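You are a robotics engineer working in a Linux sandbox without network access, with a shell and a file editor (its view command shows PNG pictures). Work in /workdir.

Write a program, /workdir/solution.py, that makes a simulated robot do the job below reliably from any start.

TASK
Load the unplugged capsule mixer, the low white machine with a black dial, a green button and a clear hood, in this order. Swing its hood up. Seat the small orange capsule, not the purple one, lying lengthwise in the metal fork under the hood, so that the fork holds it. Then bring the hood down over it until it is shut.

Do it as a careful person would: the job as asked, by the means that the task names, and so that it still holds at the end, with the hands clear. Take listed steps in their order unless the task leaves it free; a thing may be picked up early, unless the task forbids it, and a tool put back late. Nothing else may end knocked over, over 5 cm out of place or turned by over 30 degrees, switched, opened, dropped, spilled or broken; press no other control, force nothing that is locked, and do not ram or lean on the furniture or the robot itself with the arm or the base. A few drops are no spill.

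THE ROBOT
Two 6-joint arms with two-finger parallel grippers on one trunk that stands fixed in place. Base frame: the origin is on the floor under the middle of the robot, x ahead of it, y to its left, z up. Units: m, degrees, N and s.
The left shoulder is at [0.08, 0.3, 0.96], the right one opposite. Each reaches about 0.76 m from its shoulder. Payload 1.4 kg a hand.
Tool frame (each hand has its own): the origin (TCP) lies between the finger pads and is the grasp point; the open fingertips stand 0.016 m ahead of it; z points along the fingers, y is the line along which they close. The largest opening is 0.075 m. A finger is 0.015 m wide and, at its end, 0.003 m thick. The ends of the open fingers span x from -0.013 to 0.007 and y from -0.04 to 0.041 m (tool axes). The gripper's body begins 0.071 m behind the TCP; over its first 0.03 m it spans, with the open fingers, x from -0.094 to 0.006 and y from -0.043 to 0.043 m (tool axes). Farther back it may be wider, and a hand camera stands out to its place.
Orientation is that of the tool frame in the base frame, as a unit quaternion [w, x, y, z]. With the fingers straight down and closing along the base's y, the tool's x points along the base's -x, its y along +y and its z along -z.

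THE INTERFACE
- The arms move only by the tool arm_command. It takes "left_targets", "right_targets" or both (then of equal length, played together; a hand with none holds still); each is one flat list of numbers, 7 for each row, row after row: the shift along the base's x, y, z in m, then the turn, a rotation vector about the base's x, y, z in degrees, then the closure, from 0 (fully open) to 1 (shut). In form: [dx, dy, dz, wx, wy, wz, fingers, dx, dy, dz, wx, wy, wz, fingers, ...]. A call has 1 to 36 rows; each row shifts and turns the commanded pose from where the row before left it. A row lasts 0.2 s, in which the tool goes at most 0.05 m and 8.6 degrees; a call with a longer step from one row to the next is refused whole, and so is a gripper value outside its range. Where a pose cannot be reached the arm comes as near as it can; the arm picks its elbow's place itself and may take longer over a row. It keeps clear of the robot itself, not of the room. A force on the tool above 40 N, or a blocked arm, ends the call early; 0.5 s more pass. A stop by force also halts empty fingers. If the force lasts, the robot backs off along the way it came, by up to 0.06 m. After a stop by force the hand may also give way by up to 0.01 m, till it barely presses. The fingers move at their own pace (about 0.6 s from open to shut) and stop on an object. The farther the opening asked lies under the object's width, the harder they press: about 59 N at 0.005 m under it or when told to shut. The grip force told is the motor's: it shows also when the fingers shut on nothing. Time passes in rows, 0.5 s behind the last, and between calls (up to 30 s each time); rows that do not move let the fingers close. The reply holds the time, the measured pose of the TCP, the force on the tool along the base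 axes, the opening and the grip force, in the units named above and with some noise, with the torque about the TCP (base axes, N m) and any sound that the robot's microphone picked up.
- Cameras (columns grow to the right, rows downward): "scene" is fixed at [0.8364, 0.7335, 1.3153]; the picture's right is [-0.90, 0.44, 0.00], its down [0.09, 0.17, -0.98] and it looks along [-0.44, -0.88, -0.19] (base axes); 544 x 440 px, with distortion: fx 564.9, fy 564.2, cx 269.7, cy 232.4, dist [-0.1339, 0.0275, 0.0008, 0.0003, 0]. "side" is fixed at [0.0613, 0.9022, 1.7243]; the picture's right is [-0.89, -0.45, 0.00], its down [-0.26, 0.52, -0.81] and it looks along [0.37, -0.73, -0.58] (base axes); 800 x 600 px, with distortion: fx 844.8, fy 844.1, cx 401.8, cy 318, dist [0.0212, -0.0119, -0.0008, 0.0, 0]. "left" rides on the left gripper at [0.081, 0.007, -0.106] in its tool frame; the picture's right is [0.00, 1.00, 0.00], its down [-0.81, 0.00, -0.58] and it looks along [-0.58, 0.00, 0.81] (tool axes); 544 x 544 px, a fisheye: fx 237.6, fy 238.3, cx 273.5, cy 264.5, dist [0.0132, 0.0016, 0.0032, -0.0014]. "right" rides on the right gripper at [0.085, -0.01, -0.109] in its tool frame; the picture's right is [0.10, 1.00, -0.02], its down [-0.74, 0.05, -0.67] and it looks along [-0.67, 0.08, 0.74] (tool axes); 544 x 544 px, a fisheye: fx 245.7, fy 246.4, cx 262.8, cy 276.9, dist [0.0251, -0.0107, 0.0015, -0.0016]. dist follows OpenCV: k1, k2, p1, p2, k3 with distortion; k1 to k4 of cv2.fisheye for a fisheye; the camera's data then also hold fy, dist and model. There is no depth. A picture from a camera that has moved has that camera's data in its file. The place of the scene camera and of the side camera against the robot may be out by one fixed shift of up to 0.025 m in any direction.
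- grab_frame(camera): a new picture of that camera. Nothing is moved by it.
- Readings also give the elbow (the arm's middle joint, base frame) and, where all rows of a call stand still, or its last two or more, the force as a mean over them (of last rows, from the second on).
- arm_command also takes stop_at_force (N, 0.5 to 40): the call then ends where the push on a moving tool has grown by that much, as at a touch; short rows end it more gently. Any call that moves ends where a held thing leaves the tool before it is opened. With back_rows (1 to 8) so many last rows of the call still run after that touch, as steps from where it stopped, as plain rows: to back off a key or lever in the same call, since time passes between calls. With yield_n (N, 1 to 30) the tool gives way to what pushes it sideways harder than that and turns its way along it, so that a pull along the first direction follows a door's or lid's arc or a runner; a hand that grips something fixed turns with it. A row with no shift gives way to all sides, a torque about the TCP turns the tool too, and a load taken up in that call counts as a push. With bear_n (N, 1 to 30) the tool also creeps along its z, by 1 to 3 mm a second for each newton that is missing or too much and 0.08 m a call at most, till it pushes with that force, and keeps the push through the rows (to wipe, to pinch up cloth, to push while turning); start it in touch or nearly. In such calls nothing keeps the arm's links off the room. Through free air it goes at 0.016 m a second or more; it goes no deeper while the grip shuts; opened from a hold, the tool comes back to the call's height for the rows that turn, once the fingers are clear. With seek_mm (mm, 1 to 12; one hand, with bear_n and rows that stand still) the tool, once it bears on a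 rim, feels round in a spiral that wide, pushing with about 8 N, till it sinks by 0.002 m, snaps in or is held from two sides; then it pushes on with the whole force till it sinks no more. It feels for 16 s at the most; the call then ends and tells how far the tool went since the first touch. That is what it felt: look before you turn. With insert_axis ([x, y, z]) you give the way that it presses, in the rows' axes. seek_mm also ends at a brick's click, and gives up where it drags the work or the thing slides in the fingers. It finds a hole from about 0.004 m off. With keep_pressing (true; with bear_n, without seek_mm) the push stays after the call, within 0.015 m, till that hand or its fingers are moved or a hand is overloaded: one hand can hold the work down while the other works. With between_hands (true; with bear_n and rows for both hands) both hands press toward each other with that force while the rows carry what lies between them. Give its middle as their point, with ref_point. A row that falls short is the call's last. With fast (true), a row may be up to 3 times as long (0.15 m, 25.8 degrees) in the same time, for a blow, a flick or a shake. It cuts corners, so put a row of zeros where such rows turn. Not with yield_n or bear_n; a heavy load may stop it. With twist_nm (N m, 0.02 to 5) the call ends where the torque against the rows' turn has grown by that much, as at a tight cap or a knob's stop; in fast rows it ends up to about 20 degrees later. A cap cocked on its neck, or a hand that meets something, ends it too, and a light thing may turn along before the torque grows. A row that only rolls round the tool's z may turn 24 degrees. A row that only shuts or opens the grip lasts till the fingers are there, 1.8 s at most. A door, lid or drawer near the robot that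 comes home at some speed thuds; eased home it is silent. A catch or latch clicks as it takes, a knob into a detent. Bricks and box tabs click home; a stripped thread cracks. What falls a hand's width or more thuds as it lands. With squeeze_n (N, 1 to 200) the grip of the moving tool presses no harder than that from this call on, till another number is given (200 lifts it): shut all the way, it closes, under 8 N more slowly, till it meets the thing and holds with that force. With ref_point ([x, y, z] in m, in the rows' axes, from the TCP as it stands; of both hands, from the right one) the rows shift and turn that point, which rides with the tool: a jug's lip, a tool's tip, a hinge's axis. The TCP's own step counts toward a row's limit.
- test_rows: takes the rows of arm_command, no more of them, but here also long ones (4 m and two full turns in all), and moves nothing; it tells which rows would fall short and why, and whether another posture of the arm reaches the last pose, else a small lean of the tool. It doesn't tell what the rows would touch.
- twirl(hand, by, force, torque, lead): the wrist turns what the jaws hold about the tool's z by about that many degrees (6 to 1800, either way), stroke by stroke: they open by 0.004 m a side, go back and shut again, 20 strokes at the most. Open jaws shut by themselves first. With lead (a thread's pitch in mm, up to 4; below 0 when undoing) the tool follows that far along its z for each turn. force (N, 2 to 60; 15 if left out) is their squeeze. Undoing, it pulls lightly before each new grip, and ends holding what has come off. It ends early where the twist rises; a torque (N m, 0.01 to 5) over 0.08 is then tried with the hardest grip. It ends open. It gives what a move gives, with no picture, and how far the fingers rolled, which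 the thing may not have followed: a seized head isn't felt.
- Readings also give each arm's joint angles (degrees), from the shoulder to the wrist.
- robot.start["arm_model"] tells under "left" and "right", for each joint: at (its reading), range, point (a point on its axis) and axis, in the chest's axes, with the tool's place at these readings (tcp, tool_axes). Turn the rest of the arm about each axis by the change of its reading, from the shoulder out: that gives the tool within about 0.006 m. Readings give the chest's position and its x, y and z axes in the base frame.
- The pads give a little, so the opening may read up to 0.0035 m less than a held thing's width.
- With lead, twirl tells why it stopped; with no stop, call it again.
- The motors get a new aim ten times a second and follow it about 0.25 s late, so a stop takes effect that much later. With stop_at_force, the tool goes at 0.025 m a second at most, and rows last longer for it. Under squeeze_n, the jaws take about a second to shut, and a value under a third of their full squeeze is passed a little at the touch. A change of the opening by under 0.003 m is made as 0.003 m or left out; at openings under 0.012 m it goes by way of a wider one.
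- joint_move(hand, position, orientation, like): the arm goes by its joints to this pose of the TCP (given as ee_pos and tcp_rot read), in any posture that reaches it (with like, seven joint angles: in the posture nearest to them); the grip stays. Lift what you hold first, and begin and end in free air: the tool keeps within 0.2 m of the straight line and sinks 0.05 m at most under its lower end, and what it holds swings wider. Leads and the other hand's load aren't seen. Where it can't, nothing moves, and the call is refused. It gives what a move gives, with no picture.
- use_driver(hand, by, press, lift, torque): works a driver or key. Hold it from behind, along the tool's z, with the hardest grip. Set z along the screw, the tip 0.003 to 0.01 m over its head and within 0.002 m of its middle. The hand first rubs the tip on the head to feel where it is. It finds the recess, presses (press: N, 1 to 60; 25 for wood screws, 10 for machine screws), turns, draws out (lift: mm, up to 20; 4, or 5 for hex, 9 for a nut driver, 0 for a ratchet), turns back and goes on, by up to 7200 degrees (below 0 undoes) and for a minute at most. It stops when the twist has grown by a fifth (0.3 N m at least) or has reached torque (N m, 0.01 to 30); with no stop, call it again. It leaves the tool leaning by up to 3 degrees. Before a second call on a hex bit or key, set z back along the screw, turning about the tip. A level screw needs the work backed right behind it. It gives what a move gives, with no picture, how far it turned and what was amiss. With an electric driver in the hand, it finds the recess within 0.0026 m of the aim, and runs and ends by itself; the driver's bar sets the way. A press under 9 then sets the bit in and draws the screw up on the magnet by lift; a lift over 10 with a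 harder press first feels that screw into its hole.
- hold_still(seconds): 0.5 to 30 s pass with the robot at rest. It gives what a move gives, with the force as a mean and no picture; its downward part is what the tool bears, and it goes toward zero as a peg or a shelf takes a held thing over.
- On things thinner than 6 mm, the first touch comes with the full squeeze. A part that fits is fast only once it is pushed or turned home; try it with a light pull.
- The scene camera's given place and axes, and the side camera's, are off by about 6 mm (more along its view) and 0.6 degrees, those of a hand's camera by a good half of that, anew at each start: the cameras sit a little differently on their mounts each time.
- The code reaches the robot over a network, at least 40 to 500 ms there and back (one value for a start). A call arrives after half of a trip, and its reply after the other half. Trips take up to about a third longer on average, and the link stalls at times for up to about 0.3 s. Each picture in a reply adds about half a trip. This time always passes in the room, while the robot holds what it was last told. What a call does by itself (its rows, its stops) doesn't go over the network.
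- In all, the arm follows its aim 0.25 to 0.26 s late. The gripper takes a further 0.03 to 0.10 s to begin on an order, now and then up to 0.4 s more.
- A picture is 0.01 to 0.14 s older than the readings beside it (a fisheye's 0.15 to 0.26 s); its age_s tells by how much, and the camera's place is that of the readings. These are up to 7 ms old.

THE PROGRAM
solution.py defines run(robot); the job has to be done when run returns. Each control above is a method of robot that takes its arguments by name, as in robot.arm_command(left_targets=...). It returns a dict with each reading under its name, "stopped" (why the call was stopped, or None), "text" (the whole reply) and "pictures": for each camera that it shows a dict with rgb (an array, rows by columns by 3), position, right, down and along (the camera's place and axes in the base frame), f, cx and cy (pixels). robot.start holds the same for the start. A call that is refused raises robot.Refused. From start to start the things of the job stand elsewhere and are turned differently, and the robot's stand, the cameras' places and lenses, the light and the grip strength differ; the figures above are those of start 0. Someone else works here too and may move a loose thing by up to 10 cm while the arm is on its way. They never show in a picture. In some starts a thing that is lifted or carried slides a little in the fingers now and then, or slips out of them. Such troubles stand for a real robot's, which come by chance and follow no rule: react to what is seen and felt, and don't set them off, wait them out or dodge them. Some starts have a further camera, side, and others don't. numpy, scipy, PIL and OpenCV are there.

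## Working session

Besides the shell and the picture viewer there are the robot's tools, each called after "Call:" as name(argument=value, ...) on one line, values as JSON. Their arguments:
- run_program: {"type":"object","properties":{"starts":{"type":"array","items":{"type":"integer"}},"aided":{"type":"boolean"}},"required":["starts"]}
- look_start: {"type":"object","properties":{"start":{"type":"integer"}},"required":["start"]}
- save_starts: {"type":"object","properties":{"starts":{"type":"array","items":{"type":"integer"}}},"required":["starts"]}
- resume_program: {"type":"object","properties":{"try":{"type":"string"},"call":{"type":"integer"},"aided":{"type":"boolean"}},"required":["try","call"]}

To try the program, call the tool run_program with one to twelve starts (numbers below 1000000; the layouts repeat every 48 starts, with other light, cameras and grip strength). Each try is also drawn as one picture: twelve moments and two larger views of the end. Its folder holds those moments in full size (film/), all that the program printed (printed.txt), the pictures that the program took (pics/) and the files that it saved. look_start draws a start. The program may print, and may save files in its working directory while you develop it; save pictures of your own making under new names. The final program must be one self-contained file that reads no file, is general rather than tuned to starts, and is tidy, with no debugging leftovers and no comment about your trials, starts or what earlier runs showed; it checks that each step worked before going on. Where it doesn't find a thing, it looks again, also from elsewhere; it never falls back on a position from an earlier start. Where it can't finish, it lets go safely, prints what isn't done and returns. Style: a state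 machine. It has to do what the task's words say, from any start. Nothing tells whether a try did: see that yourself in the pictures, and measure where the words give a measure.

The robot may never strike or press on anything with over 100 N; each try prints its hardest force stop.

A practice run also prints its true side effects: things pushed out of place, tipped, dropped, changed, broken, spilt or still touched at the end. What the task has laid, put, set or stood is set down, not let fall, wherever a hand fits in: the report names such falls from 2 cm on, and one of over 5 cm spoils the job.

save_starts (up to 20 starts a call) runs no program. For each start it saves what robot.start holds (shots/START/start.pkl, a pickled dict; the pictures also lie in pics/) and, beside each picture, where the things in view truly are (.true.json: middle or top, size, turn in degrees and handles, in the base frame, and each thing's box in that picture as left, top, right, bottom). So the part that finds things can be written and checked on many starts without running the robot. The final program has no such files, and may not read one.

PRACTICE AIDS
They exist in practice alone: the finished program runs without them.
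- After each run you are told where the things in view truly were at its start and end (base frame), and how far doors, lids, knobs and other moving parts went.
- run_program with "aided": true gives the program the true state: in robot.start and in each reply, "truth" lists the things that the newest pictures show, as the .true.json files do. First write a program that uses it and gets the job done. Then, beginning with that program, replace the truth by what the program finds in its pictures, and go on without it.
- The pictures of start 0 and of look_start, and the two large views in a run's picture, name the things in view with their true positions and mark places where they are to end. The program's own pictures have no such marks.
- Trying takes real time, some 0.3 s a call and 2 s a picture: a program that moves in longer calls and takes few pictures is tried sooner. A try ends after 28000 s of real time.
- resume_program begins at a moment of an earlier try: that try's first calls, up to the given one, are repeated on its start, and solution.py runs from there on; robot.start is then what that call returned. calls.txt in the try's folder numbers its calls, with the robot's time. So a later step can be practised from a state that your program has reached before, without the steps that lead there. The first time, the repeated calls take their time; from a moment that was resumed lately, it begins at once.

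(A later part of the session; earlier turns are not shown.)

Call:
run_program(starts=[5,0], aided=true)

```text
start 5: the program ran to its end; ended at 460 s after 192 calls; force stops 0; side effects: none; picture: runs/010_start5/film.png
truly, at the start (base frame, m): mixer hood middle [0.634, 0.144, 0.983], turned to -0.0 degrees (shut 0.0, open 100.0); cement capsule middle [0.576, -0.108, 0.857], turned 145.0 degrees; mixer fork inside top [0.634, 0.144, 0.957], turned -85.0 degrees; mixer time dial middle [0.518, 0.187, 0.896], turned to 0.0 degrees (shut 0.0, open 140.0); mixer start button middle [0.535, 0.076, 0.896], slid to -0.0 (shut 0.0, open 0.003); capsule mixer middle [0.633, 0.144, 0.9], turned -85.0 degrees; mixer fork middle [0.637, 0.145, 0.958], slid to 0.0 (shut -0.005, open 0.005); root canal top drawer middle [0.659, 0.327, 0.716], slid to 0.0 (shut 0.0, open 0.36); cement capsule middle [0.693, -0.215, 0.857], turned -85.0 degrees; composite syringe middle [0.69, 0.432, 0.858], turned -85.0 degrees; brace top drawer middle [0.706, -0.236, 0.716], slid to -0.0 (shut 0.0, open 0.36); dappen dish middle [0.778, -0.265, 0.864], turned -85.0 degrees; root canal third drawer middle [0.659, 0.327, 0.578], slid to 0.0 (shut 0.0, open 0.36); control vial middle [0.804, 0.389, 0.878], turned -85.0 degrees; capsule mixer cord middle [0.806, 0.181, 0.873]; brace third drawer middle [0.706, -0.236, 0.578], slid to 0.0 (shut 0.0, open 0.36)
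truly, at the end (base frame, m): mixer hood middle [0.741, 0.153, 1.021], turned to 90.4 degrees (shut 0.0, open 100.0); cement capsule middle [0.576, -0.108, 0.857], turned 145.0 degrees; mixer fork inside top [0.634, 0.144, 0.957], turned -85.0 degrees; mixer time dial middle [0.518, 0.187, 0.896], turned to 0.0 degrees (shut 0.0, open 140.0); mixer fork middle [0.637, 0.145, 0.958], slid to -0.0 (shut -0.005, open 0.005); mixer start button middle [0.535, 0.076, 0.896], slid to -0.0 (shut 0.0, open 0.003); capsule mixer middle [0.633, 0.144, 0.9], turned -85.0 degrees; cement capsule middle [0.693, -0.215, 0.857], turned -85.0 degrees; composite syringe middle [0.69, 0.432, 0.858], turned -85.0 degrees
truly, parts that move: mixer hood turns from 0 (shut) to 100 (open) degrees: -0 at the start, -0 to 90.6 on the way, 90.4 at the end; mixer time dial turns from 0 (shut) to 140 (open) degrees: 0 at the start, 0 to 0 on the way, 0 at the end; mixer start button slides from 0 (shut) to 3 (open) mm: -0 at the start, -0 to -0 on the way, -0 at the end; mixer fork slides from -5 (shut) to 5 (open) mm: 0 at the start, 0 to 0 on the way, -0 at the end; root canal top drawer slides from 0 (shut) to 360 (open) mm: 0 at the start, 0 to 0 on the way, 0 at the end; brace top drawer slides from 0 (shut) to 360 (open) mm: -0 at the start, -0 to -0 on the way, -0 at the end; root canal third drawer slides from 0 (shut) to 360 (open) mm: 0 at the start, 0 to 0 on the way, 0 at the end; brace third drawer slides from 0 (shut) to 360 (open) mm: 0 at the start, 0 to 0 on the way, 0 at the end

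start 0: the program ran to its end; ended at 282 s after 143 calls; force stops 0; side effects: none; picture: runs/010_start0/film.png
truly, at the start (base frame, m): mixer hood middle [0.641, 0.138, 0.996], turned to -0.0 degrees (shut 0.0, open 100.0); cement capsule middle [0.576, -0.273, 0.87], turned 85.0 degrees; mixer fork inside top [0.641, 0.138, 0.97], turned -87.0 degrees; mixer time dial middle [0.526, 0.184, 0.909], turned to 0.0 degrees (shut 0.0, open 140.0); mixer start button middle [0.54, 0.072, 0.909], slid to -0.0 (shut 0.0, open 0.003); capsule mixer middle [0.64, 0.138, 0.913], turned -87.0 degrees; cement capsule middle [0.698, -0.326, 0.87], turned -87.0 degrees; mixer fork middle [0.644, 0.139, 0.971], slid to 0.0 (shut -0.005, open 0.005); root canal top drawer middle [0.67, 0.32, 0.729], slid to 0.0 (shut 0.0, open 0.36); composite syringe middle [0.704, 0.425, 0.871], turned -87.0 degrees; brace top drawer middle [0.703, -0.244, 0.729], slid to -0.0 (shut 0.0, open 0.36); dappen dish middle [0.775, -0.274, 0.877], turned -87.0 degrees; root canal third drawer middle [0.67, 0.32, 0.591], slid to 0.0 (shut 0.0, open 0.36); control vial middle [0.817, 0.379, 0.893], turned -87.0 degrees; brace third drawer middle [0.703, -0.244, 0.591], slid to 0.0 (shut 0.0, open 0.36); capsule mixer cord middle [0.814, 0.171, 0.886]
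truly, at the end (base frame, m): mixer hood middle [0.642, 0.139, 0.996], turned to -0.0 degrees (shut 0.0, open 100.0); cement capsule middle [0.643, 0.138, 0.981], turned 93.0 degrees; mixer fork inside top [0.641, 0.139, 0.97], turned -87.0 degrees; mixer time dial middle [0.526, 0.184, 0.909], turned to 0.0 degrees (shut 0.0, open 140.0); mixer start button middle [0.541, 0.072, 0.909], slid to -0.0 (shut 0.0, open 0.003); mixer fork middle [0.644, 0.139, 0.971], slid to 0.0 (shut -0.005, open 0.005); capsule mixer middle [0.64, 0.138, 0.913], turned -87.0 degrees; capsule mixer cord middle [0.814, 0.171, 0.886]; cement capsule middle [0.698, -0.326, 0.87], turned -87.0 degrees; composite syringe middle [0.704, 0.425, 0.871], turned -87.0 degrees; root canal top drawer middle [0.67, 0.32, 0.729], slid to 0.0 (shut 0.0, open 0.36); control vial middle [0.817, 0.379, 0.893], turned -87.0 degrees
truly, parts that move: mixer hood turns from 0 (shut) to 100 (open) degrees: -0 at the start, -0 to 87.9 on the way, -0 at the end; mixer time dial turns from 0 (shut) to 140 (open) degrees: 0 at the start, 0 to 0 on the way, 0 at the end; mixer start button slides from 0 (shut) to 3 (open) mm: -0 at the start, -0 to -0 on the way, -0 at the end; mixer fork slides from -5 (shut) to 5 (open) mm: 0 at the start, -0.6 to 0.2 on the way, 0 at the end; root canal top drawer slides from 0 (shut) to 360 (open) mm: 0 at the start, 0 to 0 on the way, 0 at the end; brace top drawer slides from 0 (shut) to 360 (open) mm: -0 at the start, -0 to -0 on the way, -0 at the end; root canal third drawer slides from 0 (shut) to 360 (open) mm: 0 at the start, 0 to 0 on the way, 0 at the end; brace third drawer slides from 0 (shut) to 360 (open) mm: 0 at the start, 0 to 0 on the way, 0 at the end
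```

```bash
cd /workdir && sed -n '/== locate/,/== lower/p' runs/010_start5/out.txt | sed 's/hood [-0-9.]* cap/cap/; s/  */ /g' | cut -c1-190
```

```text
== locate_capsule 
 42 74s l 10 tip [-235.9 174.8 242.8] err [-0.2 0.1 -0.3] F [ 0. -1.6 -1.5] cap [ -80. -246. 7.] 140.0 0
 43 76s r 4 tip [-293.3 -339.7 238.5] err [ 1.4 -0.2 -4.6] F [ 1.7 -1.2 2.6] cap [ -80. -246. 7.] 140.0 0
 43 r grip 75.0 -> 75.0 0.1 cap [ -80. -246. 7.] 140.0 0
 44 track_mixer False [640.4 148.2 850.3] 5.4 hood 88.9
 44 search_mixer False [640.4 148.2 850.3] 5.4 hood 88.9
 44 find_capsule True [ 583.2 -106.2 855.7] 149 rel [ -80.8 -247.9 7. ] cap [ -80. -246. 7.] 140.0 0
== choose_grasp 
== pick_capsule ('left', 'skew', 180, 'tilt', 44, 'az -31')
 45 78s r 4 tip [-292.4 -424.7 242.3] err [-0.2 -2. -2.3] F [-0.3 -0.4 -2.3] cap [ -80. -246. 7.] 140.0 0
 46 l grip 36.0 -> 36.0 0.2 cap [ -80. -246. 7.] 140.0 0
 47 86s l 22 tip [-104.5 -227. 93. ] err [ 0.8 -2.3 1.3] F [-9.4 9.1 -4.4] cap [ -80. -246. 7.] 140.0 0
 48 track_mixer True [640.9 147.1 848.6] 5.2 hood 88.5
 48 track_capsule False [ 583.2 -106.2 855.6] 149 rel [ -80.4 -247. 7. ] cap [ -80. -246. 7.] 140.0 0
 48 find_capsule False [ 583.2 -106.2 855.6] 149 rel [ -80.4 -247. 7. ] cap [ -80. -246. 7.] 140.0 0
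 49 89s l 6 tip [ -93.2 -236.1 53.2] err [ 0. -1.4 1.4] F [ 1.6 -0.8 1.4] cap [ -80. -246. 7.] 140.0 0
== locate_capsule 
 50 95s l 24 tip [-238.3 177.2 247.6] err [-1.8 1.9 2.8] F [ 1.5 -2.4 1. ] cap [ -80. -246. 7.] 140.0 0
 51 96s r 4 tip [-296.2 -338.2 246. ] err [-2.3 1.2 1.2] F [ 1.6 -0.7 -0.2] cap [ -80. -246. 7.] 140.0 0
 51 r grip 75.0 -> 75.0 0.0 cap [ -80. -246. 7.] 140.0 0
 52 track_mixer False [640.9 147.1 848.6] 5.2 hood 88.5
 52 search_mixer False [640.9 147.1 848.6] 5.2 hood 88.5
 52 find_capsule True [594.9 -98.6 855.2] 151 rel [ -68.2 -240.5 7. ] cap [ -80. -246. 7.] 140.0 0
== choose_grasp 
== pick_capsule ('left', 'skew', 180, 'tilt', 44, 'az -29')
 53 99s r 4 tip [-290.3 -422.6 243.1] err [ 0.9 -0.1 -2.1] F [-3.2 -0.5 -3.4] cap [ -80. -246. 7.] 140.0 0
 53 l grip 36.0 -> 36.0 0.1 cap [ -80. -246. 7.] 140.0 0
 54 104s l 22 tip [ -94. -217.4 89.4] err [-1.1 0.2 -2.2] F [-4.8 5.1 -1.2] cap [ -80. -246. 7.] 140.0 0
 55 track_mixer True [640.8 147.3 848. ] 5.1 hood 88.5
 55 track_capsule False [594.8 -98.6 855. ] 151 rel [ -67.8 -240.8 7. ] cap [ -80. -246. 7.] 140.0 0
 55 find_capsule False [594.8 -98.6 855. ] 151 rel [ -67.8 -240.8 7. ] cap [ -80. -246. 7.] 140.0 0
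 56 107s l 6 tip [ -82.6 -229.4 51.6] err [-1.8 -0.8 -0.2] F [-7.7 5.5 -1.6] cap [ -80. -246. 7.] 140.0 0
== locate_capsule 
 57 113s l 24 tip [-236.2 175.9 247.5] err [0.4 1.4 2.1] F [ 3.2 -1.1 3.4] cap [ -80. -246. 7.] 140.0 0
 58 114s r 4 tip [-292.9 -339.6 247.8] err [0.5 0.6 2.5] F [ 1.8 0. -0.5] cap [ -80. -246. 7.] 140.0 0
 58 r grip 75.0 -> 75.0 0.1 cap [ -80. -246. 7.] 140.0 0
 59 track_mixer True [641.5 148. 849.8] 5.4 hood 88.5
 59 find_capsule True [ 588.4 -107.4 856.4] 147 rel [ -77.2 -249.3 7. ] cap [ -80. -246. 7.] 140.0 0
== choose_grasp 
== pick_capsule ('left', 'skew', 180, 'tilt', 44, 'az -33')
 60 117s r 4 tip [-294.1 -423.8 246.5] err [-0.3 -1.7 2.5] F [1.7 0.2 1.2] cap [ -80. -246. 7.] 140.0 0
 60 l grip 36.0 -> 36.0 0.0 cap [ -80. -246. 7.] 140.0 0
 61 122s l 23 tip [-104.3 -226.6 89.6] err [-2.6 -0.7 -2.1] F [-11.6 10.7 -4.1] cap [ -80. -246. 7.] 140.0 0
 62 track_mixer True [641.7 148. 849.4] 5.4 hood 88.5
 62 track_capsule False [ 588.5 -107.4 856.4] 147 rel [ -77.2 -249.2 7. ] cap [ -80. -246. 7.] 140.0 0
 62 find_capsule False [ 588.5 -107.4 856.4] 147 rel [ -77.2 -249.2 7. ] cap [ -80. -246. 7.] 140.0 0
 63 125s l 6 tip [ -88.4 -237.4 53.9] err [ 1.6 -0.1 2.2] F [ 3.8 -2.9 2.3] cap [ -80. -246. 7.] 140.0 0
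== locate_capsule 
 64 131s l 24 tip [-235.6 177.4 245.5] err [1. 2.3 1.5] F [2.5 0.5 2.5] cap [ -80. -246. 7.] 140.0 0
 65 133s r 4 tip [-294. -335.9 243.9] err [ 1.9 3.5 -0.1] F [ 0.4 -1. 1.3] cap [ -80. -246. 7.] 140.0 0
 65 r grip 75.0 -> 75.0 0.0 cap [ -80. -246. 7.] 140.0 0
 66 track_mixer True [641.4 147.7 850.3] 5.4 hood 88.5
 66 find_capsule True [ 588.5 -107.4 857.1] 147 rel [ -76.7 -249. 7. ] cap [ -80. -246. 7.] 140.0 0
== choose_grasp 
== pick_capsule ('left', 'skew', 180, 'tilt', 44, 'az -33')
 67 135s r 4 tip [-295.8 -422.6 245.3] err [-2.7 -0.8 2. ] F [-0.4 1.3 -1.5] cap [ -80. -246. 7.] 140.0 0
 67 l grip 36.0 -> 36.0 0.1 cap [ -80. -246. 7.] 140.0 0
 68 141s l 23 tip [-102.9 -230. 90.1] err [-1.3 -4.2 -1.6] F [-7. 5.3 -3. ] cap [ -80. -246. 7.] 140.0 0
 69 track_mixer True [641.5 147.6 850.1] 5.4 hood 88.5
 69 track_capsule False [ 588.4 -107.5 857.1] 147 rel [ -76.8 -249. 7. ] cap [ -80. -246. 7.] 140.0 0
 69 find_capsule False [ 588.4 -107.5 857.1] 147 rel [ -76.8 -249. 7. ] cap [ -80. -246. 7.] 140.0 0
 70 143s l 6 tip [ -91.1 -236.5 51.8] err [-1.7 0.1 0.2] F [-6.3 3.9 -0.9] cap [ -80. -246. 7.] 140.0 0
== locate_capsule 
 71 149s l 24 tip [-237.3 176.1 243.8] err [-0.5 0.8 0.5] F [ 2.4 -0.6 1.7] cap [ -80. -246. 7.] 140.0 0
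 72 151s r 4 tip [-293.4 -337.1 243.2] err [ 2. 2.4 -0.1] F [-1.3 -2.2 -1.7] cap [ -80. -246. 7.] 140.0 0
 72 r grip 75.0 -> 75.0 0.1 cap [ -80. -246. 7.] 140.0 0
 73 track_mixer True [641.3 147.3 851. ] 5.3 hood 88.5
 73 find_capsule True [ 588.2 -106.8 857.8] 146 rel [ -76.5 -248.2 7. ] cap [ -80. -246. 7.] 140.0 0
== choose_grasp 
== pick_capsule ('left', 'skew', 180, 'tilt', 44, 'az -34')
 74 153s r 4 tip [-295. -424.2 243.8] err [-2.3 -2.4 1.2] F [ 1.2 0.4 -0.1] cap [ -80. -246. 7.] 140.0 0
 74 l grip 36.0 -> 36.0 0.0 cap [ -80. -246. 7.] 140.0 0
 75 159s l 22 tip [-102.4 -227.1 88.4] err [-1.2 -2.1 -3.3] F [-5.5 5.1 -0.6] cap [ -80. -246. 7.] 140.0 0
 76 track_mixer True [641.5 147.2 850.8] 5.3 hood 88.5
 76 track_capsule False [ 588.2 -107. 857.8] 145 rel [ -76.5 -248.2 7. ] cap [ -80. -246. 7.] 140.0 0
 76 find_capsule False [ 588.2 -107. 857.8] 145 rel [ -76.5 -248.2 7. ] cap [ -80. -246. 7.] 140.0 0
 77 161s l 5 tip [ -89. -235.9 53.9] err [0.2 0.1 2.3] F [-0.9 -0.5 1.6] cap [ -80. -246. 7.] 140.0 0
== locate_capsule 
 78 167s l 24 tip [-235.5 176.1 244.2] err [1.4 0.8 1.6] F [ 2.2 -0.1 1.3] cap [ -80. -246. 7.] 140.0 0
 79 169s r 4 tip [-295.2 -339.1 239.1] err [-0.2 0.3 -3.4] F [0. 0.1 0.5] cap [ -80. -246. 7.] 140.0 0
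 79 r grip 75.0 -> 75.0 0.0 cap [ -80. -246. 7.] 140.0 0
 80 track_mixer True [641.3 147.1 851.3] 5.3 hood 88.5
 80 find_capsule True [ 587.7 -107.1 858.1] 150 rel [ -76.9 -248.2 7. ] cap [ -80. -246. 7.] 140.0 0
== choose_grasp 
== pick_capsule ('left', 'skew', 180, 'tilt', 44, 'az -30')
 81 171s r 4 tip [-291.5 -422.7 239.8] err [ 0.8 -0.6 -2.4] F [-0.2 0.8 0. ] cap [ -80. -246. 7.] 140.0 0
 81 l grip 36.0 -> 36.0 0.1 cap [ -80. -246. 7.] 140.0 0
 82 177s l 22 tip [-103.7 -226.2 88.9] err [-2.3 -1.4 -2.8] F [-4.1 4. 0.9] cap [ -80. -246. 7.] 140.0 0
 83 track_mixer True [641.5 147.1 851.1] 5.3 hood 88.5
 83 track_capsule False [ 587.8 -107.2 858.1] 150 rel [ -76.9 -248.2 7. ] cap [ -80. -246. 7.] 140.0 0
 83 find_capsule False [ 587.8 -107.2 858.1] 150 rel [ -76.9 -248.2 7. ] cap [ -80. -246. 7.] 140.0 0
 84 179s l 6 tip [ -87.9 -234.8 52.7] err [1.7 1.3 1.1] F [-6.8 5.2 -0.6] cap [ -80. -246. 7.] 140.0 0
== locate_capsule 
 85 185s l 24 tip [-237.8 175.2 242.8] err [-0.8 -0.4 0.6] F [ 0.8 -1.5 0.3] cap [ -80. -246. 7.] 140.0 0
 86 187s r 4 tip [-298.1 -339.3 246.1] err [-3.1 -0.1 3.8] F [-1. 0.4 -1.8] cap [ -80. -246. 7.] 140.0 0
 86 r grip 75.0 -> 75.0 0.1 cap [ -80. -246. 7.] 140.0 0
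 87 track_mixer True [641.4 147. 851.3] 5.3 hood 88.5
 87 find_capsule True [ 587.1 -107.1 858.2] 147 rel [ -77.5 -248. 7. ] cap [ -80. -246. 7.] 140.0 0
== choose_grasp 
== pick_capsule ('left', 'skew', 180, 'tilt', 44, 'az -33')
 88 190s r 4 tip [-290.9 -423.7 241.7] err [ 1.4 -1.6 -0.5] F [-2. 1.2 -0.7] cap [ -80. -246. 7.] 140.0 0
 88 l grip 36.0 -> 36.0 0.0 cap [ -80. -246. 7.] 140.0 0
 89 195s l 22 tip [-101.4 -225.6 88.9] err [ 0.7 -0.6 -2.7] F [-6.8 5.7 -2.7] cap [ -80. -246. 7.] 140.0 0
 90 track_mixer True [641.5 146.9 851.2] 5.3 hood 88.5
 90 track_capsule False [ 587. -107.1 858.2] 147 rel [ -77.5 -248. 7. ] cap [ -80. -246. 7.] 140.0 0
 90 find_capsule False [ 587. -107.1 858.2] 147 rel [ -77.5 -248. 7. ] cap [ -80. -246. 7.] 140.0 0
 91 198s l 6 tip [ -92.7 -234.8 49. ] err [-2.6 0.7 -2.6] F [-7. 6.3 -1.4] cap [ -80. -246. 7.] 140.0 0
== locate_capsule 
 92 203s l 24 tip [-237.2 174.8 243. ] err [-0.1 -0.8 0.9] F [ 1.9 -1.2 2.6] cap [ -80. -246. 7.] 140.0 0
 93 205s r 4 tip [-293.9 -337.2 245.6] err [0.7 2.3 3.4] F [ 2.6 -0.4 2.6] cap [ -80. -246. 7.] 140.0 0
 93 r grip 75.0 -> 75.0 0.0 cap [ -80. -246. 7.] 140.0 0
 94 track_mixer True [641.4 146.8 851.4] 5.2 hood 88.5
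 94 find_capsule True [ 587.5 -107.5 858.3] 146 rel [ -76.9 -248.3 7. ] cap [ -80. -246. 7.] 140.0 0
== choose_grasp 
== pick_capsule ('left', 'skew', 180, 'tilt', 44, 'az -34')
 95 208s r 4 tip [-291.7 -423.8 236.3] err [ 0.3 -1.9 -5.8] F [-2.4 0.3 -2.8] cap [ -80. -246. 7.] 140.0 0
 95 l grip 36.0 -> 36.0 0.1 cap [ -80. -246. 7.] 140.0 0
 96 213s l 22 tip [-101.5 -225.5 91.1] err [-0.1 -0.3 -0.5] F [-7.1 6.1 -1.8] cap [ -80. -246. 7.] 140.0 0
 97 track_mixer True [641.5 146.7 851.3] 5.2 hood 88.6
 97 track_capsule False [ 587.5 -107.6 858.3] 146 rel [ -77. -248.3 7. ] cap [ -80. -246. 7.] 140.0 0
 97 find_capsule False [ 587.5 -107.6 858.3] 146 rel [ -77. -248.3 7. ] cap [ -80. -246. 7.] 140.0 0
 98 216s l 6 tip [ -89.3 -236. 55.7] err [0.4 0.1 4. ] F [-3.2 2. 0.8] cap [ -80. -246. 7.] 140.0 0
== locate_capsule 
 99 221s l 24 tip [-235.7 176.1 243.3] err [1.4 0.5 1.2] F [ 2.9 -0.5 2.5] cap [ -80. -246. 7.] 140.0 0
 100 223s r 4 tip [-295.4 -339.3 244.8] err [-0.8 0.1 2.7] F [0.9 0.4 0.1] cap [ -80. -246. 7.] 140.0 0
 100 r grip 75.0 -> 75.0 0.1 cap [ -80. -246. 7.] 140.0 0
 101 track_mixer True [641.4 146.6 851.5] 5.2 hood 88.5
 101 find_capsule True [ 587.8 -107.1 858.4] 141 rel [ -76.6 -247.8 7. ] cap [ -80. -246. 7.] 140.0 0
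== choose_grasp 
== pick_capsule ('left', 'skew', 180, 'tilt', 44, 'az -39')
 102 226s r 4 tip [-291.6 -423.4 238.5] err [ 0.2 -1.5 -3.5] F [-2.4 -0.3 -2.5] cap [ -80. -246. 7.] 140.0 0
 102 l grip 36.0 -> 36.0 0.1 cap [ -80. -246. 7.] 140.0 0
 103 231s l 22 tip [-102.7 -224.1 88.3] err [-1.6 0.8 -3.4] F [-3.7 2.8 -0.6] cap [ -80. -246. 7.] 140.0 0
 104 track_mixer False [641.5 146.7 851.4] 5.2 hood 88.5
 104 track_capsule False [ 587.8 -107.1 858.4] 141 rel [ -76.6 -247.8 7. ] cap [ -80. -246. 7.] 140.0 0
 104 find_capsule False [ 587.8 -107.1 858.4] 141 rel [ -76.6 -247.8 7. ] cap [ -80. -246. 7.] 140.0 0
 105 234s l 6 tip [ -90.4 -235.5 47.7] err [-1. 0.3 -4. ] F [-7.1 5.2 -1.6] cap [ -80. -246. 7.] 140.0 0
== locate_capsule 
 106 240s l 24 tip [-235.8 176. 245.4] err [1.3 0.5 3.4] F [ 3.4 -1.5 2.3] cap [ -80. -246. 7.] 140.0 0
 107 241s r 4 tip [-293.8 -337.6 244.6] err [0.5 1.9 2.6] F [ 0.2 -1. -2.6] cap [ -80. -246. 7.] 140.0 0
 107 r grip 75.0 -> 75.0 0.1 cap [ -80. -246. 7.] 140.0 0
 108 track_mixer True [641.4 146.6 851.6] 5.2 hood 88.5
 108 find_capsule True [ 587.3 -107.2 858.5] 147 rel [ -76.9 -247.9 7. ] cap [ -80. -246. 7.] 140.0 0
== choose_grasp 
== pick_capsule ('left', 'skew', 180, 'tilt', 44, 'az -33')
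 109 244s r 4 tip [-291. -422.1 241.8] err [ 0.6 -0.2 -0.1] F [-0.6 0.4 -0.3] cap [ -80. -246. 7.] 140.0 0
 109 l grip 36.0 -> 36.0 0.0 cap [ -80. -246. 7.] 140.0 0
 110 249s l 22 tip [-100.8 -225.9 92.1] err [ 0.7 -1. 0.5] F [ 3.5 -2.9 2.1] cap [ -80. -246. 7.] 140.0 0
 111 track_mixer True [641.5 146.5 851.5] 5.2 hood 88.6
 111 track_capsule False [ 587.3 -107.3 858.5] 147 rel [ -76.9 -247.9 7. ] cap [ -80. -246. 7.] 140.0 0
 111 find_capsule False [ 587.3 -107.3 858.5] 147 rel [ -76.9 -247.9 7. ] cap [ -80. -246. 7.] 140.0 0
 112 252s l 6 tip [ -91.4 -234.5 50.1] err [-1.9 1. -1.6] F [-6.2 4.8 -0.7] cap [ -80. -246. 7.] 140.0 0
== locate_capsule 
 113 258s l 24 tip [-236.1 176.3 242.1] err [1.1 0.8 0.2] F [ 2. -1.3 2.8] cap [ -80. -246. 7.] 140.0 0
 114 259s r 4 tip [-296.2 -339. 243.3] err [-1.9 0.3 1.4] F [ 2.5 -0.9 1.6] cap [ -80. -246. 7.] 140.0 0
 114 r grip 75.0 -> 75.0 0.1 cap [ -80. -246. 7.] 140.0 0
 115 track_mixer True [641.4 146.5 851.7] 5.2 hood 88.6
 115 find_capsule True [ 586.1 -107.8 858.6] 147 rel [ -78.1 -248.2 7. ] cap [ -80. -246. 7.] 140.0 0
== choose_grasp 
== pick_capsule ('left', 'skew', 180, 'tilt', 44, 'az -33')
 116 262s r 4 tip [-291.9 -422.7 237.7] err [-0.5 -0.8 -4. ] F [-4.1 1.1 -5. ] cap [ -80. -246. 7.] 140.0 0
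 116 l grip 36.0 -> 36.0 0.2 cap [ -80. -246. 7.] 140.0 0
 117 267s l 22 tip [-102.9 -226.5 89.5] err [-0.3 -1.4 -2.1] F [-5.7 5.1 -2.3] cap [ -80. -246. 7.] 140.0 0
 118 track_mixer True [641.5 146.5 851.7] 5.1 hood 88.6
 118 track_capsule False [ 586. -107.7 858.6] 147 rel [ -78.1 -248.2 7. ] cap [ -80. -246. 7.] 140.0 0
 118 find_capsule False [ 586. -107.7 858.6] 147 rel [ -78.1 -248.2 7. ] cap [ -80. -246. 7.] 140.0 0
 119 270s l 6 tip [ -89.6 -234.4 53.6] err [1. 1.8 1.9] F [-3.5 2.7 0.2] cap [ -80. -246. 7.] 140.0 0
== locate_capsule 
 120 276s l 24 tip [-238.8 174.9 242.8] err [-1.4 -0.8 1.1] F [ 2.7 -0.7 2.6] cap [ -80. -246. 7.] 140.0 0
 121 278s r 4 tip [-294. -339.3 245.3] err [0. 0.4 3.5] F [0.5 0.3 0.6] cap [ -80. -246. 7.] 140.0 0
 121 r grip 75.0 -> 75.0 0.0 cap [ -80. -246. 7.] 140.0 0
 122 track_mixer True [641.5 146.5 851.9] 5.1 hood 88.5
 122 find_capsule True [ 586.5 -107. 858.8] 142 rel [ -77.5 -247.6 7. ] cap [ -80. -246. 7.] 140.0 0
== choose_grasp 
== pick_capsule ('left', 'skew', 180, 'tilt', 44, 'az -38')
 123 280s r 4 tip [-290.7 -423.6 239.6] err [ 0.5 -1.4 -2. ] F [-0.6 0.5 -1. ] cap [ -80. -246. 7.] 140.0 0
 123 l grip 36.0 -> 36.0 0.0 cap [ -80. -246. 7.] 140.0 0
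 124 285s l 22 tip [ -99.7 -222.7 89.3] err [ 2.3 2.3 -2.4] F [-7. 5.8 -2.3] cap [ -80. -246. 7.] 140.0 0
 125 track_mixer False [641.5 146.5 851.8] 5.1 hood 88.5
 125 track_capsule False [ 586.5 -107. 858.8] 142 rel [ -77.5 -247.6 7. ] cap [ -80. -246. 7.] 140.0 0
 125 find_capsule False [ 586.5 -107. 858.8] 142 rel [ -77.5 -247.6 7. ] cap [ -80. -246. 7.] 140.0 0
 126 288s l 6 tip [ -90.2 -237.2 52.1] err [ 0.4 -1.5 0.4] F [0.4 0.4 2.4] cap [ -80. -246. 7.] 140.0 0
== locate_capsule 
 127 294s l 24 tip [-237. 176.2 241.4] err [ 0.3 0.7 -0.2] F [ 2.1 -0.8 2.7] cap [ -80. -246. 7.] 140.0 0
 128 296s r 4 tip [-293.8 -338.9 244.1] err [0.2 0.9 2.4] F [3.7 1.2 2.8] cap [ -80. -246. 7.] 140.0 0
 128 r grip 75.0 -> 75.0 0.0 cap [ -80. -246. 7.] 140.0 0
 129 track_mixer True [641.5 146.5 851.9] 5.1 hood 88.5
 129 find_capsule True [ 586.1 -106.8 858.8] 141 rel [ -77.8 -247.2 7. ] cap [ -80. -246. 7.] 140.0 0
== choose_grasp 
== pick_capsule ('left', 'skew', 180, 'tilt', 44, 'az -39')
 130 298s r 4 tip [-291.2 -422.9 239. ] err [-0. -0.8 -2.6] F [-1.7 0.2 -1.7] cap [ -80. -246. 7.] 140.0 0
 130 l grip 36.0 -> 36.0 0.0 cap [ -80. -246. 7.] 140.0 0
 131 304s l 22 tip [-102. -224.5 91.5] err [ 0.5 -0.1 -0.1] F [-8.2 7.2 -2.2] cap [ -80. -246. 7.] 140.0 0
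 132 track_mixer False [641.5 146.5 851.8] 5.1 hood 88.5
 132 track_capsule False [ 586.1 -106.8 858.8] 141 rel [ -77.8 -247.2 7. ] cap [ -80. -246. 7.] 140.0 0
 132 find_capsule False [ 586.1 -106.8 858.8] 141 rel [ -77.8 -247.2 7. ] cap [ -80. -246. 7.] 140.0 0
 133 306s l 6 tip [ -91.1 -235.4 51.2] err [-0.3 -0.1 -0.4] F [-3.6 2. 0.1] cap [ -80. -246. 7.] 140.0 0
== locate_capsule 
 134 312s l 24 tip [-239.2 175.4 241.4] err [-1.8 -0.3 -0.2] F [-1.3 -1.3 -3. ] cap [ -80. -246. 7.] 140.0 0
 135 314s r 4 tip [-293.4 -339.1 243.8] err [0.6 0.7 2.2] F [-0.7 -0.1 -2.3] cap [ -80. -246. 7.] 140.0 0
 135 r grip 75.0 -> 75.0 0.1 cap [ -80. -246. 7.] 140.0 0
 136 track_mixer True [641.5 146.4 851.9] 5.1 hood 88.5
 136 find_capsule True [ 586. -107.4 858.8] 144 rel [ -78. -247.8 7. ] cap [ -80. -246. 7.] 140.0 0
== choose_grasp 
== pick_capsule ('left', 'skew', 180, 'tilt', 44, 'az -36')
 137 316s r 4 tip [-290.8 -420.7 244.7] err [0.1 1.4 3.2] F [1.2 1.3 1.6] cap [ -80. -246. 7.] 140.0 0
 137 l grip 36.0 -> 36.0 0.0 cap [ -80. -246. 7.] 140.0 0
 138 322s l 22 tip [-105.8 -224.5 88. ] err [-3.3 0.1 -3.7] F [-5.7 6.1 -2.5] cap [ -80. -246. 7.] 140.0 0
 139 track_mixer True [641.6 146.3 851.8] 5.1 hood 88.5
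 139 track_capsule False [ 586. -107.5 858.8] 144 rel [ -78. -247.8 7. ] cap [ -80. -246. 7.] 140.0 0
 139 find_capsule False [ 586. -107.5 858.8] 144 rel [ -78. -247.8 7. ] cap [ -80. -246. 7.] 140.0 0
 140 324s l 6 tip [ -92.6 -235.3 48.2] err [-1.8 0.2 -3.5] F [-5.8 4.6 0.2] cap [ -80. -246. 7.] 140.0 0
== locate_capsule 
 141 330s l 24 tip [-234.7 175.6 243.4] err [2.7 0.2 1.9] F [ 3.4 -0.6 2. ] cap [ -80. -246. 7.] 140.0 0
 142 332s r 4 tip [-295.8 -340.1 237.8] err [-1.8 -0.5 -3.8] F [ 2. -0.6 1.7] cap [ -80. -246. 7.] 140.0 0
 142 r grip 75.0 -> 75.0 0.1 cap [ -80. -246. 7.] 140.0 0
 143 track_mixer True [641.5 146.3 851.9] 5.1 hood 88.5
 143 find_capsule True [ 586.1 -107. 858.9] 147 rel [ -77.7 -247.4 7. ] cap [ -80. -246. 7.] 140.0 0
== choose_grasp 
== pick_capsule ('left', 'skew', 180, 'tilt', 44, 'az -33')
 144 334s r 4 tip [-291.9 -423.6 241.4] err [-1. -1.6 -0.1] F [-1.5 0.9 -2.4] cap [ -80. -246. 7.] 140.0 0
 144 l grip 36.0 -> 36.0 0.0 cap [ -80. -246. 7.] 140.0 0
 145 340s l 22 tip [-104.6 -223.4 89.6] err [-2.4 0.8 -2.1] F [-7.3 6.3 -2. ] cap [ -80. -246. 7.] 140.0 0
 146 track_mixer True [641.5 146.3 851.9] 5.1 hood 88.5
 146 track_capsule False [ 586. -107. 858.9] 147 rel [ -77.7 -247.4 7. ] cap [ -80. -246. 7.] 140.0 0
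 146 find_capsule False [ 586. -107. 858.9] 147 rel [ -77.7 -247.4 7. ] cap [ -80. -246. 7.] 140.0 0
 147 343s l 6 tip [ -90.9 -236.5 54.7] err [-0.3 -1.3 3.1] F [-7.1 5.1 0.3] cap [ -80. -246. 7.] 140.0 0
== locate_capsule 
 148 348s l 24 tip [-236.7 174.9 243.8] err [ 0.8 -0.5 2.3] F [ 1.7 -1.1 1.6] cap [ -80. -246. 7.] 140.0 0
 149 350s r 4 tip [-293.7 -338.2 239.4] err [-0.1 1.6 -2.1] F [ 1.3 -0.4 1.2] cap [ -80. -246. 7.] 140.0 0
 149 r grip 75.0 -> 75.0 0.1 cap [ -80. -246. 7.] 140.0 0
 150 track_mixer True [641.5 146.2 852. ] 5.1 hood 88.5
 150 find_capsule True [ 586.4 -108.6 858.9] 149 rel [ -77.4 -248.9 7. ] cap [ -80. -246. 7.] 140.0 0
== choose_grasp 
== pick_capsule ('left', 'skew', 180, 'tilt', 44, 'az -31')
 151 353s r 4 tip [-290. -423.1 242.9] err [ 0.8 -0.9 1.5] F [2.7 0.9 1.6] cap [ -80. -246. 7.] 140.0 0
 151 l grip 36.0 -> 36.0 0.0 cap [ -80. -246. 7.] 140.0 0
 152 358s l 22 tip [-101.6 -224.7 90. ] err [ 0.1 1.2 -1.6] F [-1.4 1.8 -0.1] cap [ -80. -246. 7.] 140.0 0
 153 track_mixer True [641.6 146.2 851.9] 5.1 hood 88.5
 153 track_capsule False [ 586.4 -108.6 858.9] 149 rel [ -77.4 -248.9 7. ] cap [ -80. -246. 7.] 140.0 0
 153 find_capsule False [ 586.4 -108.6 858.9] 149 rel [ -77.4 -248.9 7. ] cap [ -80. -246. 7.] 140.0 0
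 154 361s l 6 tip [ -91.1 -235.2 51.3] err [-1.1 1.4 -0.4] F [-3.8 3.4 0.7] cap [ -80. -246. 7.] 140.0 0
== locate_capsule 
 155 367s l 24 tip [-236.7 175.7 240.1] err [ 0.9 0.3 -1.4] F [ 2.1 -1.1 0.5] cap [ -80. -246. 7.] 140.0 0
 156 368s r 4 tip [-293.9 -340.9 242.5] err [-0.1 -1. 1.1] F [ 1.6 -0.7 1.6] cap [ -80. -246. 7.] 140.0 0
 156 r grip 75.0 -> 75.0 0.1 cap [ -80. -246. 7.] 140.0 0
 157 track_mixer True [641.5 146.2 852. ] 5.1 hood 88.5
 157 find_capsule True [ 586. -108.2 859. ] 146 rel [ -77.8 -248.4 7. ] cap [ -80. -246. 7.] 140.0 0
== choose_grasp 
== pick_capsule ('left', 'skew', 180, 'tilt', 44, 'az -34')
 158 371s r 4 tip [-289.5 -422.2 237.3] err [ 1.1 0. -4.1] F [-2.8 0.9 -2.2] cap [ -80. -246. 7.] 140.0 0
 158 l grip 36.0 -> 36.0 0.0 cap [ -80. -246. 7.] 140.0 0
 159 376s l 22 tip [-103.5 -226.9 90.7] err [-1. -1.6 -0.9] F [-8.2 7. -3.5] cap [ -80. -246. 7.] 140.0 0
 160 track_mixer True [641.6 146.1 852. ] 5.1 hood 88.5
 160 track_capsule False [ 586. -108.2 858.9] 146 rel [ -77.8 -248.4 7. ] cap [ -80. -246. 7.] 140.0 0
 160 find_capsule False [ 586. -108.2 858.9] 146 rel [ -77.8 -248.4 7. ] cap [ -80. -246. 7.] 140.0 0
 161 379s l 6 tip [ -88.9 -235. 53.6] err [1.6 1.4 2. ] F [-2.3 0.1 1.2] cap [ -80. -246. 7.] 140.0 0
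== locate_capsule 
 162 385s l 24 tip [-235.7 175.7 241.3] err [ 1.9 0.3 -0.1] F [ 1.8 -0.6 1.2] cap [ -80. -246. 7.] 140.0 0
 163 387s r 4 tip [-295.7 -337.6 244.2] err [-2.3 2.1 2.8] F [ 1.8 -1.1 -0.2] cap [ -80. -246. 7.] 140.0 0
 163 r grip 75.0 -> 75.0 0.1 cap [ -80. -246. 7.] 140.0 0
 164 track_mixer True [641.5 146.1 852.1] 5.1 hood 88.5
 164 find_capsule True [ 585.5 -108. 859. ] 145 rel [ -78.2 -248.2 7. ] cap [ -80. -246. 7.] 140.0 0
== choose_grasp 
== pick_capsule ('left', 'skew', 180, 'tilt', 44, 'az -35')
 165 389s r 4 tip [-291.3 -424.3 237.7] err [-0.7 -2.2 -3.7] F [-1.6 0.1 -1.2] cap [ -80. -246. 7.] 140.0 0
 165 l grip 36.0 -> 36.0 0.2 cap [ -80. -246. 7.] 140.0 0
 166 395s l 22 tip [-102.7 -224. 89.4] err [-0. 1.2 -2.2] F [-10.6 8.8 -3. ] cap [ -80. -246. 7.] 140.0 0
 167 track_mixer True [641.6 146.1 852. ] 5.0 hood 88.5
 167 track_capsule False [ 585.5 -108. 859. ] 145 rel [ -78.2 -248.2 7. ] cap [ -80. -246. 7.] 140.0 0
 167 find_capsule False [ 585.5 -108. 859. ] 145 rel [ -78.2 -248.2 7. ] cap [ -80. -246. 7.] 140.0 0
 168 397s l 6 tip [ -91.6 -235.5 49.2] err [-0.6 0.5 -2.5] F [-7. 5.8 -1.1] cap [ -80. -246. 7.] 140.0 0
== locate_capsule 
 169 403s l 24 tip [-238.9 177. 242.8] err [-1.3 1.4 1.4] F [ 3.5 -1.5 4.7] cap [ -80. -246. 7.] 140.0 0
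 170 405s r 4 tip [-295.1 -338.8 241.6] err [-1.7 1. 0.2] F [ 0.3 -1. -1.6] cap [ -80. -246. 7.] 140.0 0
 170 r grip 75.0 -> 75.0 0.1 cap [ -80. -246. 7.] 140.0 0
 171 track_mixer True [641.5 146. 852.1] 5.0 hood 88.5
 171 find_capsule True [ 586.1 -108.6 859. ] 147 rel [ -77.6 -248.8 7. ] cap [ -80. -246. 7.] 140.0 0
== choose_grasp 
== pick_capsule ('left', 'skew', 180, 'tilt', 44, 'az -33')
 172 408s r 4 tip [-289.4 -422.2 239.7] err [ 1. 0. -1.6] F [-2.5 0.1 -2.8] cap [ -80. -246. 7.] 140.0 0
 172 l grip 36.0 -> 36.0 0.1 cap [ -80. -246. 7.] 140.0 0
 173 413s l 22 tip [-104.9 -226. 89.7] err [-2.7 -0.5 -2. ] F [-6.8 5.5 -1.8] cap [ -80. -246. 7.] 140.0 0
 174 track_mixer True [641.5 146. 852. ] 5.0 hood 88.5
 174 track_capsule False [ 586. -108.6 859. ] 147 rel [ -77.6 -248.8 7. ] cap [ -80. -246. 7.] 140.0 0
 174 find_capsule False [ 586. -108.6 859. ] 147 rel [ -77.6 -248.8 7. ] cap [ -80. -246. 7.] 140.0 0
 175 416s l 6 tip [ -91.4 -235.5 50.2] err [-1.1 1. -1.5] F [-7.3 5.2 -1.7] cap [ -80. -246. 7.] 140.0 0
== locate_capsule 
 176 421s l 24 tip [-237. 175.1 243.4] err [ 0.7 -0.4 2. ] F [ 3. -0.9 2.7] cap [ -80. -246. 7.] 140.0 0
 177 423s r 4 tip [-292.6 -338.3 245.2] err [0.7 1.7 3.9] F [ 1.7 -0.7 1.3] cap [ -80. -246. 7.] 140.0 0
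 177 r grip 75.0 -> 75.0 0.0 cap [ -80. -246. 7.] 140.0 0
 178 track_mixer True [641.5 146. 852.1] 5.0 hood 88.5
 178 find_capsule True [ 585.4 -108. 859.1] 147 rel [ -78.2 -248.1 7. ] cap [ -80. -246. 7.] 140.0 0
== choose_grasp 
== pick_capsule ('left', 'skew', 180, 'tilt', 44, 'az -33')
 179 426s r 4 tip [-289.4 -422.6 237.6] err [ 0.9 -0.4 -3.7] F [-2.5 1.1 -3.5] cap [ -80. -246. 7.] 140.0 0
 179 l grip 36.0 -> 36.0 0.0 cap [ -80. -246. 7.] 140.0 0
 180 431s l 22 tip [-103.5 -226.8 92.6] err [-0.6 -1.8 1. ] F [-7. 5.7 -2.6] cap [ -80. -246. 7.] 140.0 0
 181 track_mixer True [641.6 145.9 852.1] 5.0 hood 88.5
 181 track_capsule False [ 585.4 -108. 859.1] 147 rel [ -78.2 -248.1 7. ] cap [ -80. -246. 7.] 140.0 0
 181 find_capsule False [ 585.4 -108. 859.1] 147 rel [ -78.2 -248.1 7. ] cap [ -80. -246. 7.] 140.0 0
 182 434s l 6 tip [ -90.8 -235.8 54.8] err [0.2 0.1 3.2] F [-1.9 0.6 1.5] cap [ -80. -246. 7.] 140.0 0
== locate_capsule 
 183 440s l 24 tip [-236.5 174.5 241.2] err [ 1.3 -0.9 -0.1] F [ 1.8 -0.9 2.4] cap [ -80. -246. 7.] 140.0 0
 184 441s r 4 tip [-295. -340. 244.] err [-1.6 -0.1 2.7] F [ 1.5 -0.8 2.3] cap [ -80. -246. 7.] 140.0 0
 184 r grip 75.0 -> 75.0 0.1 cap [ -80. -246. 7.] 140.0 0
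 185 track_mixer True [641.5 145.9 852.2] 5.0 hood 88.5
 185 find_capsule True [ 584.6 -107.8 859.1] 149 rel [ -78.9 -247.8 7. ] cap [ -80. -246. 7.] 140.0 0
== choose_grasp 
== pick_capsule ('left', 'skew', 180, 'tilt', 44, 'az -31')
 186 444s r 4 tip [-290.7 -422.7 238. ] err [-0.4 -0.5 -3.2] F [-1.3 0.8 -1. ] cap [ -80. -246. 7.] 140.0 0
 186 l grip 36.0 -> 36.0 0.1 cap [ -80. -246. 7.] 140.0 0
 187 449s l 22 tip [-106.8 -224.2 86.2] err [-3.5 0.2 -5.4] F [-7.2 6.2 -0.6] cap [ -80. -246. 7.] 140.0 0
 188 track_mixer True [641.6 145.9 852.1] 5.0 hood 88.5
 188 track_capsule False [ 584.6 -107.8 859.1] 149 rel [ -78.9 -247.8 7. ] cap [ -80. -246. 7.] 140.0 0
 188 find_capsule False [ 584.6 -107.8 859.1] 149 rel [ -78.9 -247.8 7. ] cap [ -80. -246. 7.] 140.0 0
 189 452s l 5 tip [ -92.2 -233.7 49.2] err [-0.8 1.7 -2.4] F [-7. 5.7 -1.1] cap [ -80. -246. 7.] 140.0 0
== locate_capsule 
 190 457s l 24 tip [-237.4 175. 243.3] err [ 0.4 -0.5 2.1] F [ 2.6 -0.2 2. ] cap [ -80. -246. 7.] 140.0 0
 191 459s r 4 tip [-293.2 -338. 244. ] err [-0.1 2. 2.8] F [1.3 0. 0.5] cap [ -80. -246. 7.] 140.0 0
 191 r grip 75.0 -> 75.0 0.0 cap [ -80. -246. 7.] 140.0 0
 192 track_mixer True [641.5 145.9 852.2] 5.0 hood 88.5
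 192 find_capsule True [ 585.6 -107.1 859.1] 145 rel [ -77.9 -247.2 7. ] cap [ -80. -246. 7.] 140.0 0
```

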